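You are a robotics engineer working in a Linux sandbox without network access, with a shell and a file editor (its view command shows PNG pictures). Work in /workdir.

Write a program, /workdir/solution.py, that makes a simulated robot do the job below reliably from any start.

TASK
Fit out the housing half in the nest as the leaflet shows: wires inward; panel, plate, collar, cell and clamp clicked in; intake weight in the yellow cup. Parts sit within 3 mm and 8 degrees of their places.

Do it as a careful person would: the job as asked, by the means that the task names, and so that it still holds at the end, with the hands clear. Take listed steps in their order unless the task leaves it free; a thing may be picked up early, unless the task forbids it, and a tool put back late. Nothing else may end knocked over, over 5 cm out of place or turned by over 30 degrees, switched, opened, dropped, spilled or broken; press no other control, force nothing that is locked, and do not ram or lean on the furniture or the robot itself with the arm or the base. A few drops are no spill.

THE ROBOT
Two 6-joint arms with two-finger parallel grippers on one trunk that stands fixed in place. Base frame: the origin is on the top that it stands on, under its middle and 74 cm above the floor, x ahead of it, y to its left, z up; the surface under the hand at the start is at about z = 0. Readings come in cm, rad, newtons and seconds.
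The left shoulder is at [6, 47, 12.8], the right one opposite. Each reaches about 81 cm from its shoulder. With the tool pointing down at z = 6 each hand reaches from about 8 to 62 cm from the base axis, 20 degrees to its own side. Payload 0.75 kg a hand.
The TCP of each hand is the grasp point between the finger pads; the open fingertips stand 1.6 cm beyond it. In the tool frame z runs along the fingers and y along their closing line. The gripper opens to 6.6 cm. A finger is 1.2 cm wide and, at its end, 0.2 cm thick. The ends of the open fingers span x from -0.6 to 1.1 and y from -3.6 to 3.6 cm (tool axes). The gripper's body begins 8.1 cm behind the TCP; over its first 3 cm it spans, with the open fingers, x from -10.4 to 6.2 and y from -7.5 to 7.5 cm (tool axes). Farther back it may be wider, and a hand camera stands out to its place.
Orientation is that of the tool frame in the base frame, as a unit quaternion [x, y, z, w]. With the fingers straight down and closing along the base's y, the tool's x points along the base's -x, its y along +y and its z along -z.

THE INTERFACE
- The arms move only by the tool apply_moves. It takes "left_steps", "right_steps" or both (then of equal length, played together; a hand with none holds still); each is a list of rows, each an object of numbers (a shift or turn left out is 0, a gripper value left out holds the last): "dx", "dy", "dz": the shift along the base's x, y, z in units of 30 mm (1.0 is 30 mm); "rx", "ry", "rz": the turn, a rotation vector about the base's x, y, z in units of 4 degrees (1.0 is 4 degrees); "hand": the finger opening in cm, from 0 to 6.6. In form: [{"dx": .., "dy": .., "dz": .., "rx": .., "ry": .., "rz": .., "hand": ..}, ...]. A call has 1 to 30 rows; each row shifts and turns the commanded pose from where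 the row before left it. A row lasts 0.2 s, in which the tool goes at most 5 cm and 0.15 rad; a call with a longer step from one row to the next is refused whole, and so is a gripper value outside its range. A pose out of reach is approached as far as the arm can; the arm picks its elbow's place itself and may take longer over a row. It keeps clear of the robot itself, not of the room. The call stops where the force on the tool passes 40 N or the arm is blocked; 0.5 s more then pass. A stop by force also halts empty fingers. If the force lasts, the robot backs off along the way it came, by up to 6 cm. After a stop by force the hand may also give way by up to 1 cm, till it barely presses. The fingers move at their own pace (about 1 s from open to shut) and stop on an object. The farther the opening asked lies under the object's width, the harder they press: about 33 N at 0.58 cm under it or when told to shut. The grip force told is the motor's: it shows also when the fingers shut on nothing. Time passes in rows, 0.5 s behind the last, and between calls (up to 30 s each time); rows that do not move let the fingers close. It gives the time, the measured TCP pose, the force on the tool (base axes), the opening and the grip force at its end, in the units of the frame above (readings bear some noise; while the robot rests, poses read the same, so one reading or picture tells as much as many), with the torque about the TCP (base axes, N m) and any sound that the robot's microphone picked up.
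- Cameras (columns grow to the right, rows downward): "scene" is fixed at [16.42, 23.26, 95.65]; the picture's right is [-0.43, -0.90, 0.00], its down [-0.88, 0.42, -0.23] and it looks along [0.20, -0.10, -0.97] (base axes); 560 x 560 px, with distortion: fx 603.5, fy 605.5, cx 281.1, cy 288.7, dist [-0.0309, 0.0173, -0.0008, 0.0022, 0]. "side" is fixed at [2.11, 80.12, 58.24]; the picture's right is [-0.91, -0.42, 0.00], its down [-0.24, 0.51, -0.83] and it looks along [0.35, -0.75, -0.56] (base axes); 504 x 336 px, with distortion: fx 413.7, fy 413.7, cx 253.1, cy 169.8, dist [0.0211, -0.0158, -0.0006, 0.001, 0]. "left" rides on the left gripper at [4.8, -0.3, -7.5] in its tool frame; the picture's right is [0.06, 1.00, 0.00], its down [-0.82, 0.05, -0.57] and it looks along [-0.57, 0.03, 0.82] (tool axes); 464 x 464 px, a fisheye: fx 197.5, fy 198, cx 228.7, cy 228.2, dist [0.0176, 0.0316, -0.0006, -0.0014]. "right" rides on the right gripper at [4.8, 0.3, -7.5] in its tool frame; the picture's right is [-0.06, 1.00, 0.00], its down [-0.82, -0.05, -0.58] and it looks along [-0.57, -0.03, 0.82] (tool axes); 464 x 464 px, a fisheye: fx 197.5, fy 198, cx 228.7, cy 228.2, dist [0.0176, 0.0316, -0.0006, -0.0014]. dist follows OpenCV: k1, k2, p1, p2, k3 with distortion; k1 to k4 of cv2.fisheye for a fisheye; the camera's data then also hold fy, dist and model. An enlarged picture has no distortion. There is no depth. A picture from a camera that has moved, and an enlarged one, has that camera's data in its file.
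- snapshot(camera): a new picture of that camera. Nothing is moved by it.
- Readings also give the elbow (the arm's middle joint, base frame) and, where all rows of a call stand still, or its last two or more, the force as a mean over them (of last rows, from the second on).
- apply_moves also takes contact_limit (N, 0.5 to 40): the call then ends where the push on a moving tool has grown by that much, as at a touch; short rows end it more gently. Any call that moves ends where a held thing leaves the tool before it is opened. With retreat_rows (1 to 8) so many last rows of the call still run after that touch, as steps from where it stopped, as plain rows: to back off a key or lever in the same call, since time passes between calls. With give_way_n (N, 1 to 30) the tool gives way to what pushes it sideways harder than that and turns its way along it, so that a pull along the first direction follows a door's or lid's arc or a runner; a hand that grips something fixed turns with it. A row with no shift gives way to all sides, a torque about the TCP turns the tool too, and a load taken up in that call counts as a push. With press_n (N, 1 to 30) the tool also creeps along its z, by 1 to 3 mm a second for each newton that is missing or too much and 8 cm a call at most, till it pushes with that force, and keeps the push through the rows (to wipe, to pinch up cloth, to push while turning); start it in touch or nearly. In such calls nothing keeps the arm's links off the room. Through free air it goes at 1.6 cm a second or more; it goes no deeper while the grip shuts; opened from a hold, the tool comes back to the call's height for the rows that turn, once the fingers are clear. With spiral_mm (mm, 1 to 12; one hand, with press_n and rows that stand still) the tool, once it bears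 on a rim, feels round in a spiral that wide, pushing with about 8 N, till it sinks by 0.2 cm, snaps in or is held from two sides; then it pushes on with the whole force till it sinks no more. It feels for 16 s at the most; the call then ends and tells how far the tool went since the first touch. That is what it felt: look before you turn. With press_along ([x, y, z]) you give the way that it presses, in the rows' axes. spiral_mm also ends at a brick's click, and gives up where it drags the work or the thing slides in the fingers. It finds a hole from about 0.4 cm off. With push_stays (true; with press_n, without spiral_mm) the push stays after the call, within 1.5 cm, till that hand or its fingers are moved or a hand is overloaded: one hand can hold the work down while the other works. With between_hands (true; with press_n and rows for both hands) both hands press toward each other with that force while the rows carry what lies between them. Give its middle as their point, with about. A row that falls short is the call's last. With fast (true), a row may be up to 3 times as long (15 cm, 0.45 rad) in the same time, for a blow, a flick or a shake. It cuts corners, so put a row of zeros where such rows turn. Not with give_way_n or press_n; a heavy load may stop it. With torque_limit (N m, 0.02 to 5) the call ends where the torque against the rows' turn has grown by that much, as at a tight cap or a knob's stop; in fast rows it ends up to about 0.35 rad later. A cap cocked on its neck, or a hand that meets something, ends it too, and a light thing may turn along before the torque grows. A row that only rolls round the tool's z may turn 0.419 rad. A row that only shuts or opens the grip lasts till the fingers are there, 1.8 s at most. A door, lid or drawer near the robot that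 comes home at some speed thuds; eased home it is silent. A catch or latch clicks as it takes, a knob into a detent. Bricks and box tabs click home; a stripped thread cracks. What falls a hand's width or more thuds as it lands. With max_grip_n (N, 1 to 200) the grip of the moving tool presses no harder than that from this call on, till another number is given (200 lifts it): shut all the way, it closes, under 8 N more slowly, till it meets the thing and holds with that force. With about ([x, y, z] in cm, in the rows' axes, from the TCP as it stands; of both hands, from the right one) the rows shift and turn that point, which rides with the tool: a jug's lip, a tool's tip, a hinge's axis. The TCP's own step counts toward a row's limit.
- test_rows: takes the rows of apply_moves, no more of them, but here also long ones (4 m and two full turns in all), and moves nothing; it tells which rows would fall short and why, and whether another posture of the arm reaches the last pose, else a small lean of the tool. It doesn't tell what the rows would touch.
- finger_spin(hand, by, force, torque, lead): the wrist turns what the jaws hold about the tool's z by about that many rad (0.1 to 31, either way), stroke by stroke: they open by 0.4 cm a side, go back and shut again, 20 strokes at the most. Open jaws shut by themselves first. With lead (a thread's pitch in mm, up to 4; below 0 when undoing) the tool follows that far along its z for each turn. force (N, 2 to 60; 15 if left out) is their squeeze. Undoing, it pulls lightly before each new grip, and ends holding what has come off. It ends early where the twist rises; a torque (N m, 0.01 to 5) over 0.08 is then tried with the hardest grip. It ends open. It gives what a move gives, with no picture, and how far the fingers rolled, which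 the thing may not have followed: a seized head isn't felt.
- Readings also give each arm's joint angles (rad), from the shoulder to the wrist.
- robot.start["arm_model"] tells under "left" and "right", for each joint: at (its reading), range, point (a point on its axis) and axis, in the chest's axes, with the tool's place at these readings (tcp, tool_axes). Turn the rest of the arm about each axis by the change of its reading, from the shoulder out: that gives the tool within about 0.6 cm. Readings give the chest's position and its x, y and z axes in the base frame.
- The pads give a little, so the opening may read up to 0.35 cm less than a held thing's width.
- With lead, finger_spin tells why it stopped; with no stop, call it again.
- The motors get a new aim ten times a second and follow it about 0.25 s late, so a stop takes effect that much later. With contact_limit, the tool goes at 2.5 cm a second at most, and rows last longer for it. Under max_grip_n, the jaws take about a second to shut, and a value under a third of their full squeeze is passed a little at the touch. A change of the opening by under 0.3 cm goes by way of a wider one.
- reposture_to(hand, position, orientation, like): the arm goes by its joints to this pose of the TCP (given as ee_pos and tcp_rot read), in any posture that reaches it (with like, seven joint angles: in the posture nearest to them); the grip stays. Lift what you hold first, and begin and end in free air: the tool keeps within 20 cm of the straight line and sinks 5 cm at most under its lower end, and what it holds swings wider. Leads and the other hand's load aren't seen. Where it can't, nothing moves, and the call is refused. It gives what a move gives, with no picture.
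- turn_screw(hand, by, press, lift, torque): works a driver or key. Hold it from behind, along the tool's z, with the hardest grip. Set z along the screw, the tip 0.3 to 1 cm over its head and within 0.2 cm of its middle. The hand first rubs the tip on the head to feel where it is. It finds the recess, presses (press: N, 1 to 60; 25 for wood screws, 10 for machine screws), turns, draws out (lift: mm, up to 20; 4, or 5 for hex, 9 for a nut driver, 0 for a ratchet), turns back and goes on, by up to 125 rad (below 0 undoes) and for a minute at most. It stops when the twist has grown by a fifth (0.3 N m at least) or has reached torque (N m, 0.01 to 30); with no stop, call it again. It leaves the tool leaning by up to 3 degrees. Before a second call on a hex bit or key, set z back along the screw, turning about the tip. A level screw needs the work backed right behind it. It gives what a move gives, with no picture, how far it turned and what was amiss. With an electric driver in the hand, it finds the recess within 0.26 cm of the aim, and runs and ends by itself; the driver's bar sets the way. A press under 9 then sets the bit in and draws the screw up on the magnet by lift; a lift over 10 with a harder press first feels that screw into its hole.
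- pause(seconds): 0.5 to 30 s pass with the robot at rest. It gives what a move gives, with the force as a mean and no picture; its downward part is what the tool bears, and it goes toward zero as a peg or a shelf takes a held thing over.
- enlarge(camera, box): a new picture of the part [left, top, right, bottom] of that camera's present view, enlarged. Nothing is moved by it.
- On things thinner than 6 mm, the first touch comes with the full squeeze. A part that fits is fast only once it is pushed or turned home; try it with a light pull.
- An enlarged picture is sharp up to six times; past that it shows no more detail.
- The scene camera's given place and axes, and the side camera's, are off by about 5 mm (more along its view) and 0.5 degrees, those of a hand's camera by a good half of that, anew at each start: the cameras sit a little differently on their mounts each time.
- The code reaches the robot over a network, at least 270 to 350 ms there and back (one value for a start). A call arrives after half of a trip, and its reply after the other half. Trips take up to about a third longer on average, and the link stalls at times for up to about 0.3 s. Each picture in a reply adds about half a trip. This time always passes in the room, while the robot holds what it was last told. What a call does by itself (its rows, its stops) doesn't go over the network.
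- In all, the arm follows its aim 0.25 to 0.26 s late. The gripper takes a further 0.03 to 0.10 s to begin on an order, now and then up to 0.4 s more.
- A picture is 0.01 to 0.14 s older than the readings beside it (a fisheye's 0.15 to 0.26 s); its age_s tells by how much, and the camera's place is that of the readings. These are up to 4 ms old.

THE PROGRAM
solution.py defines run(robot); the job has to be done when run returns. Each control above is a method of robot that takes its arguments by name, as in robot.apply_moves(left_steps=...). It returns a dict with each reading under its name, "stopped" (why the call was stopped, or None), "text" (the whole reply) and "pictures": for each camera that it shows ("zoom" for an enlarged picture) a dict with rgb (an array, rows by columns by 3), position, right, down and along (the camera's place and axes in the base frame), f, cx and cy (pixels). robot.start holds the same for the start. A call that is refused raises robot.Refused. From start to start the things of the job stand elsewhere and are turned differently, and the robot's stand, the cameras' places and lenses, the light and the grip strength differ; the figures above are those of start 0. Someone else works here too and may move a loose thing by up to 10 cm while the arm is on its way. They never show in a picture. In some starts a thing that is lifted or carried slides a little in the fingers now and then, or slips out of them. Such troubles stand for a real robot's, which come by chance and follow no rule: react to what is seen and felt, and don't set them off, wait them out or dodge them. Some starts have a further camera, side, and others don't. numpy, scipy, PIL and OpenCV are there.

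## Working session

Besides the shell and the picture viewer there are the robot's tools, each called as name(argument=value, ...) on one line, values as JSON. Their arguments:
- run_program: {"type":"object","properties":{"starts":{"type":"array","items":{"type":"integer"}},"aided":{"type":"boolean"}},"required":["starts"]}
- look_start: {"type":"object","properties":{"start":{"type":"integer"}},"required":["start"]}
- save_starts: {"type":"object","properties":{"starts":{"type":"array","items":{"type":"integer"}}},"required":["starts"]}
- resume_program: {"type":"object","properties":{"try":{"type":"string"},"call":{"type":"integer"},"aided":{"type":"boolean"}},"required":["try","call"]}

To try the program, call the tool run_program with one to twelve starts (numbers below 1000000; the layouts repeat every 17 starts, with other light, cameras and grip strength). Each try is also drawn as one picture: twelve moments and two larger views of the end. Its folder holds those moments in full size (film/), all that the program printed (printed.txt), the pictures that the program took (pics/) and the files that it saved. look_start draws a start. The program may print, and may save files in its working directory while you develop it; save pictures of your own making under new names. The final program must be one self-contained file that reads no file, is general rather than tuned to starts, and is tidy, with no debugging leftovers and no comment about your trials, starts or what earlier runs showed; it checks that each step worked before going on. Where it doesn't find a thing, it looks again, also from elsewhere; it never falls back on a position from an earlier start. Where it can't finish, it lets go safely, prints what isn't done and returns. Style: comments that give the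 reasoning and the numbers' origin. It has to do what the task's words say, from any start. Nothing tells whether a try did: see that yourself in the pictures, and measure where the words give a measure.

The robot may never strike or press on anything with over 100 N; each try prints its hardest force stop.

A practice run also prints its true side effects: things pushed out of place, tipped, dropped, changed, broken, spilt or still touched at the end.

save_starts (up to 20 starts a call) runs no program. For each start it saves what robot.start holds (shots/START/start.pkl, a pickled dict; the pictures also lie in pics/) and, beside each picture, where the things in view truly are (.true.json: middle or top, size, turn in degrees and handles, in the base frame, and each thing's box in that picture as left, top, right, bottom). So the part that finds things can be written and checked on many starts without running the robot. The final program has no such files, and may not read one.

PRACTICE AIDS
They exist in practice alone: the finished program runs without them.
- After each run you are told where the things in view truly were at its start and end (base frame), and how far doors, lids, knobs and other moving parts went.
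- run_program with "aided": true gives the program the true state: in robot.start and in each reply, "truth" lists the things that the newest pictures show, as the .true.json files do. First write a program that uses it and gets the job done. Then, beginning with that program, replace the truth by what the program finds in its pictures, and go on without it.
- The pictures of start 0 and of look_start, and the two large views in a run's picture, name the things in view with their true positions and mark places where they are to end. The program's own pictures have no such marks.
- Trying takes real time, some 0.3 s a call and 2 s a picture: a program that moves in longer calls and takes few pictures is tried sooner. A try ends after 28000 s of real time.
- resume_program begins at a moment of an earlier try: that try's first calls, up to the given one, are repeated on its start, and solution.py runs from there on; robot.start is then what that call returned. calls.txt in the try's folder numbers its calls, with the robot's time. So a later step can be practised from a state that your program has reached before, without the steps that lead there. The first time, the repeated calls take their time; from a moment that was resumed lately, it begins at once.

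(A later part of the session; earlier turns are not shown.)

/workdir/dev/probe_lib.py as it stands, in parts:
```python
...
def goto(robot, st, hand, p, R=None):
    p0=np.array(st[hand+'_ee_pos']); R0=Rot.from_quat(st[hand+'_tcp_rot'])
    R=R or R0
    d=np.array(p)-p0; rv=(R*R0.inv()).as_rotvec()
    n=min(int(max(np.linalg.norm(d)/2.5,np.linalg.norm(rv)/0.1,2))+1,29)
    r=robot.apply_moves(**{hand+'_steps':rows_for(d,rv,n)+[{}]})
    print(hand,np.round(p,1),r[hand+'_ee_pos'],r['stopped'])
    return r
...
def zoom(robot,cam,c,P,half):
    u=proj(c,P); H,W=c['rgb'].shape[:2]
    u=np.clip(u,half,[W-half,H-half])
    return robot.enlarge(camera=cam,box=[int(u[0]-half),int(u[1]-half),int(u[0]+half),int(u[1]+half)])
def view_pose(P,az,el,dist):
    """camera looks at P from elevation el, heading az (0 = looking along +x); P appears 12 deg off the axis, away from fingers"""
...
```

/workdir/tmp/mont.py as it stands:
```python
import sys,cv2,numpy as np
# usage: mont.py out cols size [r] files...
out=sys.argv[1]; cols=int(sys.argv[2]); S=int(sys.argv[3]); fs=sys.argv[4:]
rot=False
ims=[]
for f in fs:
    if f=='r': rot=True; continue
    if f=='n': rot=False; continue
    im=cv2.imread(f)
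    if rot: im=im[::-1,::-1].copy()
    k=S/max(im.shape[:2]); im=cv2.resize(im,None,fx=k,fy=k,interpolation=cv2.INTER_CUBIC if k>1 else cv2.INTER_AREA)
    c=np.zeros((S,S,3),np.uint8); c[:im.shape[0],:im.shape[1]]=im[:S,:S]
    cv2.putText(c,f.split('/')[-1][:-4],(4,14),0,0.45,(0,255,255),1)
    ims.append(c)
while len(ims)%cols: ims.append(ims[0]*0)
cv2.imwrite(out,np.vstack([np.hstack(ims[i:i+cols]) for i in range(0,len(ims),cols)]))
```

run_program(starts=[0,16,9], aided=true)

```text
start 0: the program ran to its end; ended at 66 s after 45 calls; force stops 0; side effects: none; picture: runs/005_start0/film.png
truly, at the start (base frame, cm): bare housing half middle [39.3, 32.5, 0.8], turned -82.0 degrees; leaded pump middle [46.7, 9.7, 3.0], turned -90.0 degrees; piped intake weight middle [40.7, -3.6, 1.7], turned 90.0 degrees; leaded switch panel middle [46.7, 19.4, 3.0], turned -90.0 degrees; leaded lamp plate middle [46.7, 0.5, 3.0], turned -90.0 degrees; leaded battery cell middle [41.7, 13.8, 2.5], turned -180.0 degrees; piped bottle collar middle [44.3, 4.2, 3.0], turned -90.0 degrees; pump clamp middle [19.4, 30.8, 1.3], turned -78.0 degrees; crank case middle [35.5, -13.5, 3.6], turned -90.0 degrees; diaphragm holder middle [27.0, -16.5, 0.7], turned -90.0 degrees; short intake tube middle [41.2, 1.4, 2.0]; large motor middle [44.0, -13.5, 3.2], turned -90.0 degrees; red cell wire middle [43.4, 12.2, 1.7]; black cell wire middle [43.6, 11.7, 1.7]; wobble plate middle [37.0, -21.5, 0.9], turned -90.0 degrees; short feed tube middle [46.9, 5.0, 3.3]
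truly, at the end (base frame, cm): bare housing half middle [39.3, 32.5, 0.8], turned -82.0 degrees; leaded pump middle [46.7, 9.7, 3.0], turned -90.0 degrees; piped intake weight middle [40.7, -3.6, 1.7], turned 90.0 degrees; leaded switch panel middle [46.7, 19.4, 3.0], turned -90.0 degrees; leaded lamp plate middle [46.7, 0.5, 3.0], turned -90.0 degrees; leaded battery cell middle [41.7, 13.8, 2.5], turned -180.0 degrees; piped bottle collar middle [44.3, 4.2, 3.0], turned -90.0 degrees; pump clamp middle [19.4, 30.8, 1.3], turned -78.0 degrees; short intake tube middle [41.2, 1.4, 2.0]; short feed tube middle [46.9, 5.0, 3.3]; black cell wire middle [43.6, 11.7, 1.7]; red cell wire middle [43.4, 12.2, 1.7]; black lamp wire middle [51.1, 11.0, 1.9]; red lamp wire middle [51.7, 10.9, 1.7]; large motor middle [44.0, -13.5, 3.2], turned -90.0 degrees; black motor wire middle [48.7, 16.5, 2.2]
right [ 22 -32  30] [22.09, -31.79, 30.54] None
left [16 64 30] [15.75, 63.95, 30.2] None
left [25 35 25] [24.9, 35.29, 25.04] None
left [35.9 32.5 18.7] [35.79, 32.61, 18.54] None
left [40.3 40.  17.6] [40.28, 39.84, 17.54] None
left [36.6 26.  17.6] [36.75, 26.24, 17.46] None
left [44.1 37.1 18.2] [40.58, 32.12, 17.93] None
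left [26.3 18.5 17.8] [40.61, 32.1, 17.94] None
left [20.5 12.  17.8] [20.78, 12.4, 17.95] None
left [40.  12.  13.5] [40.0, 11.73, 13.37] None
left [43.3 16.7 13.5] [43.14, 16.64, 12.81] None
left [25 40 25] [25.43, 39.73, 26.11] None
right [27.4 -1.  17.8] [27.33, -1.54, 17.22] None
right [42.3  1.3 13.5] [41.9, 1.48, 13.46] None
right [41.3  6.  14.2] [41.92, 1.46, 13.08] None

start 16: the program ran to its end; ended at 67 s after 45 calls; force stops 0; side effects: none; picture: runs/005_start16/film.png
truly, at the start (base frame, cm): bare housing half middle [39.5, 35.4, 0.8], turned -109.0 degrees; leaded pump middle [46.7, 9.7, 3.0], turned -90.0 degrees; piped intake weight middle [40.7, -3.6, 1.7], turned 90.0 degrees; leaded switch panel middle [46.7, 19.4, 3.0], turned -90.0 degrees; leaded lamp plate middle [46.7, 0.5, 3.0], turned -90.0 degrees; leaded battery cell middle [41.7, 13.8, 2.5], turned -180.0 degrees; piped bottle collar middle [44.3, 4.2, 3.0], turned -90.0 degrees; pump clamp middle [23.4, 32.5, 1.3], turned -86.0 degrees; short intake tube middle [41.2, 1.4, 2.0]; crank case middle [35.5, -13.5, 3.6], turned -90.0 degrees; short feed tube middle [46.9, 5.0, 3.3]; large motor middle [44.0, -13.5, 3.2], turned -90.0 degrees; black cell wire middle [43.6, 11.7, 1.7]; diaphragm holder middle [27.0, -16.5, 0.7], turned -90.0 degrees; red cell wire middle [43.4, 12.2, 1.7]; wobble plate middle [37.0, -21.5, 0.9], turned -90.0 degrees
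truly, at the end (base frame, cm): bare housing half middle [39.5, 35.4, 0.8], turned -109.0 degrees; leaded pump middle [46.7, 9.7, 3.0], turned -90.0 degrees; piped intake weight middle [40.7, -3.6, 1.7], turned 90.0 degrees; leaded switch panel middle [46.7, 19.4, 3.0], turned -90.0 degrees; leaded lamp plate middle [46.7, 0.5, 3.0], turned -90.0 degrees; leaded battery cell middle [41.7, 13.8, 2.5], turned -180.0 degrees; piped bottle collar middle [44.3, 4.2, 3.0], turned -90.0 degrees; pump clamp middle [23.4, 32.5, 1.3], turned -86.0 degrees; short intake tube middle [41.2, 1.4, 2.0]; short feed tube middle [46.9, 5.0, 3.3]; black cell wire middle [43.6, 11.7, 1.7]; red cell wire middle [43.4, 12.2, 1.7]; black lamp wire middle [51.1, 11.0, 1.9]; red lamp wire middle [51.7, 10.9, 1.7]; large motor middle [44.0, -13.5, 3.2], turned -90.0 degrees; black motor wire middle [48.7, 16.5, 2.2]
right [ 22 -32  30] [22.21, -31.96, 30.66] None
left [16 64 30] [16.04, 63.66, 30.09] None
left [25 35 25] [24.62, 35.62, 24.98] None
left [36.1 35.4 18.7] [35.94, 35.35, 18.73] None
left [40.5 42.9 17.6] [40.77, 42.7, 17.56] None
left [36.8 28.9 17.6] [36.87, 29.18, 17.6] None
left [44.3 40.  18.2] [40.88, 34.98, 18.04] None
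left [26.3 18.5 17.8] [40.91, 35.04, 18.04] None
left [20.5 12.  17.8] [20.97, 12.39, 17.57] None
left [40.  12.  13.5] [39.97, 12.17, 13.21] None
left [43.3 16.7 13.5] [43.23, 16.33, 13.56] None
left [25 40 25] [25.54, 39.56, 25.58] None
right [27.4 -1.  17.8] [27.37, -1.04, 17.44] None
right [42.3  1.3 13.5] [42.23, 1.45, 13.59] None
right [41.3  6.  14.2] [41.84, 1.46, 11.28] None

start 9: the program ran to its end; ended at 72 s after 45 calls; force stops 0; side effects: none; picture: runs/005_start9/film.png
truly, at the start (base frame, cm): bare housing half middle [37.7, 33.3, 0.8], turned -93.0 degrees; leaded pump middle [46.7, 9.7, 3.0], turned -90.0 degrees; piped intake weight middle [40.7, -3.6, 1.7], turned 90.0 degrees; leaded switch panel middle [46.7, 19.4, 3.0], turned -90.0 degrees; leaded lamp plate middle [46.7, 0.5, 3.0], turned -90.0 degrees; leaded battery cell middle [41.7, 13.8, 2.5], turned -180.0 degrees; piped bottle collar middle [44.3, 4.2, 3.0], turned -90.0 degrees; pump clamp middle [14.8, 17.6, 1.3], turned -59.0 degrees; crank case middle [35.5, -13.5, 3.6], turned -90.0 degrees; large motor middle [44.0, -13.5, 3.2], turned -90.0 degrees; diaphragm holder middle [27.0, -16.5, 0.7], turned -90.0 degrees; wobble plate middle [37.0, -21.5, 0.9], turned -90.0 degrees; short intake tube middle [41.2, 1.4, 2.0]; brass cam middle [45.0, -21.5, 0.6], turned -90.0 degrees; short feed tube middle [46.9, 5.0, 3.3]; black cell wire middle [43.6, 11.7, 1.7]
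truly, at the end (base frame, cm): bare housing half middle [37.7, 33.3, 0.8], turned -93.0 degrees; leaded pump middle [46.7, 9.7, 3.0], turned -90.0 degrees; piped intake weight middle [40.7, -3.6, 1.7], turned 90.0 degrees; leaded switch panel middle [46.7, 19.4, 3.0], turned -90.0 degrees; leaded lamp plate middle [46.7, 0.5, 3.0], turned -90.0 degrees; leaded battery cell middle [41.7, 13.8, 2.5], turned -180.0 degrees; piped bottle collar middle [44.3, 4.2, 3.0], turned -90.0 degrees; pump clamp middle [14.8, 17.6, 1.3], turned -59.0 degrees; short intake tube middle [41.2, 1.4, 2.0]; short feed tube middle [46.9, 5.0, 3.3]; black cell wire middle [43.6, 11.7, 1.7]; red cell wire middle [43.4, 12.2, 1.7]; large motor middle [44.0, -13.5, 3.2], turned -90.0 degrees; black lamp wire middle [51.1, 11.0, 1.9]; red lamp wire middle [51.7, 11.0, 1.7]; crank case middle [35.5, -13.5, 3.6], turned -90.0 degrees
right [ 22 -32  30] [22.14, -31.84, 30.78] None
left [16 64 30] [15.86, 63.93, 30.22] None
left [25 35 25] [24.68, 35.33, 24.88] None
left [34.3 33.3 18.7] [34.2, 33.09, 18.62] None
left [38.7 40.8 17.6] [38.82, 40.74, 17.62] None
left [35.  26.8 17.6] [35.13, 26.94, 17.58] None
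left [42.5 37.9 18.2] [39.17, 32.87, 17.9] None
left [26.3 18.5 17.8] [39.18, 32.82, 17.97] None
left [20.5 12.  17.8] [20.81, 12.48, 17.62] None
left [40.  12.  13.5] [39.73, 11.79, 13.47] None
left [43.3 16.7 13.5] [43.14, 16.68, 12.87] None
left [25 40 25] [25.53, 39.57, 25.94] None
right [27.4 -1.  17.8] [27.53, -1.37, 17.14] None
right [42.3  1.3 13.5] [41.95, 1.54, 13.38] None
right [41.3  6.  14.2] [41.94, 1.48, 13.09] None
```

```bash
cd /workdir; cat runs/005_start0/calls.txt | tr '\n' ';'; P=runs/005_start0/pics; ls $P | grep png | tr '\n' ' '; F=($(ls $P/*zoom.png)); python3 tmp/mont.py tmp/m.png 6 310 ${F[@]}
cat dev/probe_lib.py > solution.py; cat >> solution.py <<'E'
def run(robot):
    st=robot.pause(seconds=0.5)
    print(st['text'])
    p,R=view_pose([44,6,1],0,70,22)
    st=goto(robot,st,'right',p,R)
    print(st['text'])
E
```

```text
1 3.1 s apply_moves;2 8.2 s apply_moves;3 8.4 s snapshot;4 8.9 s enlarge;5 9.4 s enlarge;6 9.8 s enlarge;7 10.3 s enlarge;8 10.7 s enlarge;9 11.2 s enlarge;10 11.6 s enlarge;11 15.4 s apply_moves;12 17.6 s apply_moves;13 17.9 s snapshot;14 18.3 s enlarge;15 22.7 s apply_moves;16 23.0 s snapshot;17 23.4 s enlarge;18 30.0 s apply_moves;19 30.3 s snapshot;20 30.8 s enlarge;21 34.9 s apply_moves;22 35.2 s snapshot;23 35.7 s enlarge;24 36.8 s apply_moves;25 37.1 s snapshot;26 37.6 s enlarge;27 44.1 s apply_moves;28 44.4 s snapshot;29 44.9 s enlarge;30 47.6 s apply_moves;31 47.9 s snapshot;32 48.4 s enlarge;33 52.1 s apply_moves;34 52.4 s snapshot;35 52.9 s enlarge;36 56.6 s apply_moves;37 60.5 s apply_moves;38 60.8 s snapshot;39 61.2 s enlarge;40 63.6 s apply_moves;41 63.9 s snapshot;42 64.3 s enlarge;43 65.5 s apply_moves;44 65.8 s snapshot;45 66.2 s enlarge;000_left.png 000_right.png 000_scene.png 000_side.png 004_scene.png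 005_zoom.png 006_zoom.png 007_zoom.png 008_zoom.png 009_zoom.png 010_zoom.png 011_zoom.png 015_left.png 016_zoom.png 019_left.png 020_zoom.png 023_left.png 024_zoom.png 026_left.png 028_zoom.png 030_left.png 031_zoom.png 034_left.png 035_zoom.png 037_left.png 038_zoom.png 041_left.png 042_zoom.png 046_right.png 047_zoom.png 049_right.png 050_zoom.png 052_right.png 054_zoom.png 
```

View /workdir/tmp/m.png

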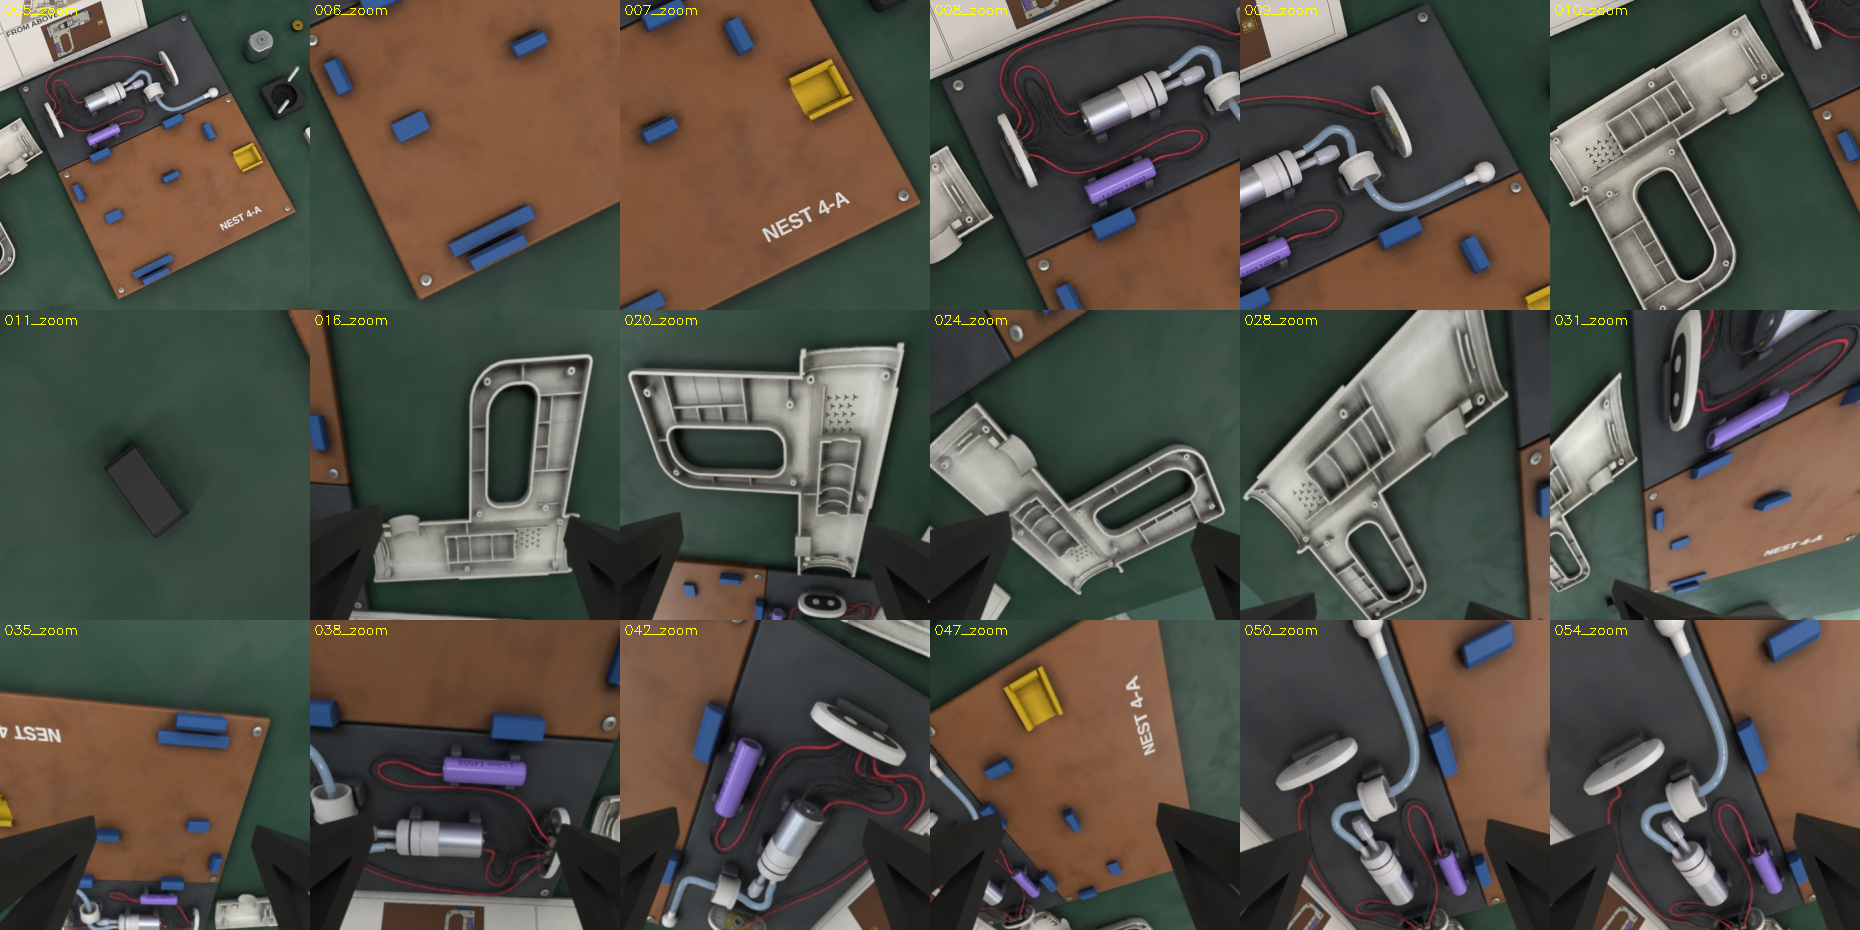

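resume_program(try="005_start0", call=42, aided=true)

```text
start 0: the program ran to its end; ended at 66 s after 2 calls; force stops 0; side effects: none; picture: runs/006_start0/film.png
truly, at the start (base frame, cm): bare housing half middle [39.3, 32.5, 0.8], turned -82.0 degrees; leaded pump middle [46.7, 9.7, 3.0], turned -90.0 degrees; piped intake weight middle [40.7, -3.6, 1.7], turned 90.0 degrees; leaded switch panel middle [46.7, 19.4, 3.0], turned -90.0 degrees; leaded lamp plate middle [46.7, 0.5, 3.0], turned -90.0 degrees; leaded battery cell middle [41.7, 13.8, 2.5], turned -180.0 degrees; piped bottle collar middle [44.3, 4.2, 3.0], turned -90.0 degrees; pump clamp middle [19.4, 30.8, 1.3], turned -78.0 degrees; crank case middle [35.5, -13.5, 3.6], turned -90.0 degrees; diaphragm holder middle [27.0, -16.5, 0.7], turned -90.0 degrees; short intake tube middle [41.2, 1.4, 2.0]; large motor middle [44.0, -13.5, 3.2], turned -90.0 degrees; red cell wire middle [43.4, 12.2, 1.7]; black cell wire middle [43.6, 11.7, 1.7]; wobble plate middle [37.0, -21.5, 0.9], turned -90.0 degrees; short feed tube middle [46.9, 5.0, 3.3]
truly, at the end (base frame, cm): bare housing half middle [39.3, 32.5, 0.8], turned -82.0 degrees; leaded pump middle [46.7, 9.7, 3.0], turned -90.0 degrees; piped intake weight middle [40.7, -3.6, 1.7], turned 90.0 degrees; leaded switch panel middle [46.7, 19.4, 3.0], turned -90.0 degrees; leaded lamp plate middle [46.7, 0.5, 3.0], turned -90.0 degrees; leaded battery cell middle [41.7, 13.8, 2.5], turned -180.0 degrees; piped bottle collar middle [44.3, 4.2, 3.0], turned -90.0 degrees; pump clamp middle [19.4, 30.8, 1.3], turned -78.0 degrees; short intake tube middle [41.2, 1.4, 2.0]; short feed tube middle [46.9, 5.0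, 3.3]; black cell wire middle [43.6, 11.7, 1.7]; red cell wire middle [43.4, 12.2, 1.7]; black lamp wire middle [51.1, 11.0, 1.9]; red lamp wire middle [51.7, 10.9, 1.7]; large motor middle [44.0, -13.5, 3.2], turned -90.0 degrees; black motor wire middle [48.7, 16.5, 2.2]
t: 64.5
left_ee_pos: [25.41, 39.78, 26.08]
left_tcp_rot: [0.001, 1.0, 0.006, 0.007]
left_ft_force: [5.8, -2.5, 2.1]
left_mean force: [5.02, -2.65, 2.16]
left_moment: [-0.16, -0.2, -0.05]
left_finger_gap: 6.59
left_gripper_force: 0.1
left_joint angles: [0.372, -0.501, 0.0, 1.936, -0.016, 1.7, 0.367]
left_elbow: [-2.66, 50.27, 42.15]
right_ee_pos: [41.92, 1.48, 13.5]
right_tcp_rot: [-0.573, 0.815, 0.051, 0.071]
right_ft_force: [-6.4, -6.8, -0.9]
right_mean force: [-5.35, -6.79, 0.18]
right_moment: [0.2, -0.25, -0.06]
right_finger_gap: 6.6
right_gripper_force: 0.0
right_joint angles: [0.915, 1.004, 0.0, 0.253, 0.054, 1.719, -0.298]
right_elbow: [23.47, -24.42, 23.87]
chest position: [0.01, 0.0, 12.8]
chest axes: [[1.0, 0.0, 0.0], [0.0, 1.0, 0.0], [0.0, 0.0, 1.0]]
right [41.3  6.  14.2] [41.82, 1.55, 13.12] None
t: 65.8
left_ee_pos: [25.4, 39.79, 26.07]
left_tcp_rot: [0.001, 1.0, 0.006, 0.007]
left_ft_force: [5.1, -3.2, 1.4]
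left_moment: [-0.15, -0.18, -0.06]
left_finger_gap: 6.59
left_gripper_force: 0.1
left_joint angles: [0.372, -0.501, 0.0, 1.936, -0.016, 1.7, 0.367]
left_elbow: [-2.66, 50.27, 42.15]
right_ee_pos: [41.82, 1.55, 13.12]
right_tcp_rot: [-0.555, 0.827, 0.05, 0.068]
right_ft_force: [2.9, 5.0, 1.6]
right_moment: [-0.25, 0.27, 0.09]
right_finger_gap: 6.6
right_gripper_force: 0.0
right_joint angles: [0.918, 1.005, 0.0, 0.26, 0.051, 1.716, -0.253]
right_elbow: [23.34, -24.5, 24.21]
right hand out of reach, approached as far as the arm can: row 1 (row 1: the arm is stretched; short by 0.4 cm and 0.052 rad)
right joints allow a turn about the tool's z of: [3.316, -2.793]
chest position: [0.01, 0.0, 12.8]
chest axes: [[1.0, 0.0, 0.0], [0.0, 1.0, 0.0], [0.0, 0.0, 1.0]]
```

```bash
cd /workdir
cat > dev/cam.py <<'E'
import json, numpy as np, cv2
from scipy.spatial.transform import Rotation as Rot
def load_pic(path):
    d=json.load(open(path[:-4]+'.json'))
    d={k:(np.array(v) if isinstance(v,list) else v) for k,v in d.items()}
    d['rgb']=cv2.imread(path)[:,:,::-1].copy()
    return d
def frame(R=np.eye(3),p=(0,0,0)):
    T=np.eye(4); T[:3,:3]=R; T[:3,3]=p; return T
class View:
    def __init__(s,pic):
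        s.rgb=pic['rgb']; s.f=np.array([pic['f'],pic.get('fy',pic['f'])]); s.c=np.array([pic['cx'],pic['cy']])
        s.model=pic.get('model'); s.dist=np.array(pic.get('dist',[0]*5),float)
        U,_,V=np.linalg.svd(np.column_stack([pic['right'],pic['down'],pic['along']]))
        s.told=frame(U@V,pic['position']); s.T=s.told.copy()
    def pix(s,Q):
        k=s.dist
        if s.model=='fisheye':
            r=np.hypot(Q[...,0],Q[...,1])+1e-9; t=np.arctan2(r,Q[...,2]); t2=t*t
            xy=Q[...,:2]*(t*(1+t2*(k[0]+t2*(k[1]+t2*(k[2]+t2*k[3]))))/r)[...,None]
        else:
            xy=Q[...,:2]/np.maximum(Q[...,2:],1e-3)
            if s.model=='radial':
                x,y=xy[...,0],xy[...,1]; r2=x*x+y*y; g=1+r2*(k[0]+r2*(k[1]+r2*k[4]))
                xy=np.stack([x*g+2*k[2]*x*y+k[3]*(r2+2*x*x),y*g+k[2]*(r2+2*y*y)+2*k[3]*x*y],-1)
        return xy*s.f+s.c
    def project(s,P,T=None):
        T=s.T if T is None else T
        return s.pix((np.asarray(P,float)-T[:3,3])@T[:3,:3])
    def ortho(s,x0,x1,y0,y1,z,res=0.02,F=np.eye(4)):
        X,Y=np.meshgrid(np.arange(x1,x0,-res),np.arange(y1,y0,-res),indexing='ij')
        P=np.stack([X,Y,np.full_like(X,z)],-1)@F[:3,:3].T+F[:3,3]
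        uv=s.project(P).astype(np.float32)
        return cv2.remap(s.rgb,uv[...,0],uv[...,1],cv2.INTER_CUBIC)
def grid(im,x0,x1,y0,y1,res,step=1):
    im=im.copy(); o=im.copy()
    for x in np.arange(np.ceil(x0/step)*step,x1,step):
        r=int(round((x1-x)/res)); cv2.line(o,(0,r),(im.shape[1],r),(0,255,255),1)
    for y in np.arange(np.ceil(y0/step)*step,y1,step):
        c=int(round((y1-y)/res)); cv2.line(o,(c,0),(c,im.shape[0]),(0,255,255),1)
    im=cv2.addWeighted(im,0.8,o,0.2,0)
    for x in np.arange(np.ceil(x0/step)*step,x1,step):
        cv2.putText(im,f'{x:g}',(0,int((x1-x)/res)+4),0,0.4,(255,255,0),1)
    for y in np.arange(np.ceil(y0/step)*step,y1,step):
        cv2.putText(im,f'{y:g}',(int((y1-y)/res)-6,12),0,0.4,(255,255,0),1)
    return im
def save(path,rgb): cv2.imwrite(path,np.ascontiguousarray(rgb[:,:,::-1]))
E
cat > tmp/o1.py <<'E'
import sys; sys.path.insert(0,'dev')
from cam import *
import glob
for run in ['005_start0','005_start16','005_start9']:
    print(load_pic(f'runs/{run}/pics/004_scene.png')['position'])
fs=sorted(glob.glob('runs/005_start16/pics/*zoom.png'))[:5]
box=(16,58,-8,25); acc=None
for f in fs:
    v=View(load_pic(f)); o=v.ortho(*box,1.0,0.03)
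    m=cv2.erode((o.max(2)>0).astype(np.uint8),np.ones((7,7)))>0
    acc=o if acc is None else np.where(m[...,None],o,acc)
save('tmp/m.png',grid(acc,*box,0.03))
E
python3 tmp/o1.py
```

```text
[16.42 23.26 95.65]
[40.52 27.69 95.4 ]
[ 7.35  1.91 91.61]
```

View /workdir/tmp/m.png

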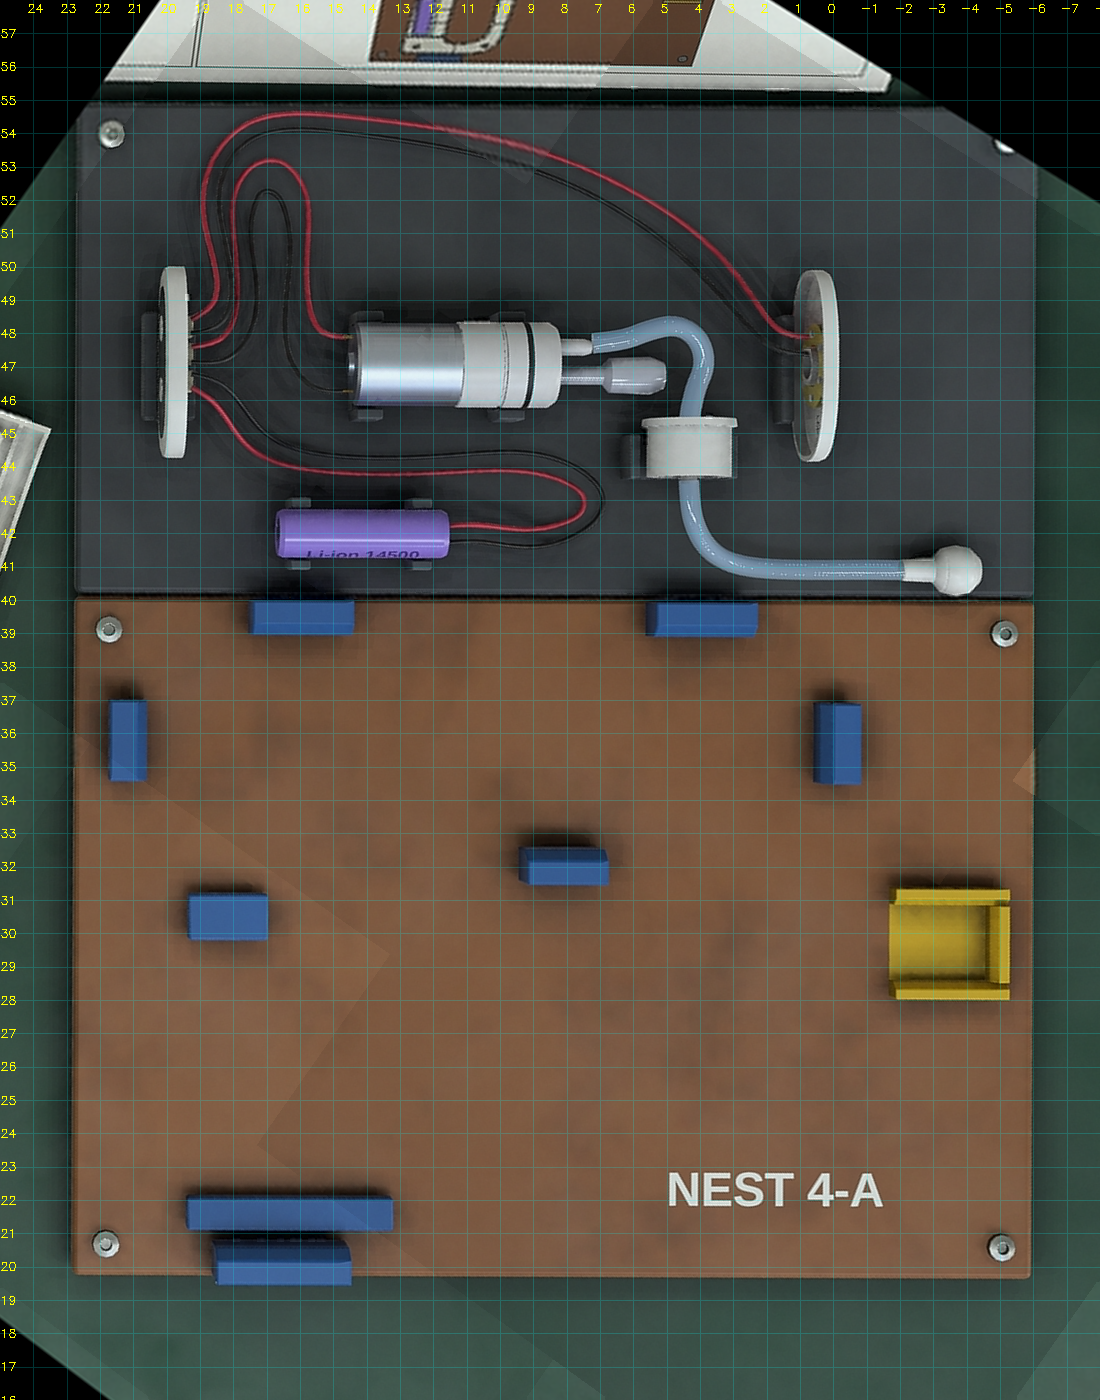

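```bash
cd /workdir; cat > tmp/o2.py <<'E'
import sys; sys.path.insert(0,'dev')
from cam import *
v=View(load_pic('runs/005_start16/pics/010_zoom.png'))
F=frame(Rot.from_euler('z',-109+90,degrees=True).as_matrix(),[39.5+.3,35.4+.2,0])
box=(-10,10,-11,11)
save('tmp/m.png',grid(v.ortho(*box,1.8,0.016,F),*box,0.016))
E
python3 tmp/o2.py
```

```text
(no output)
```

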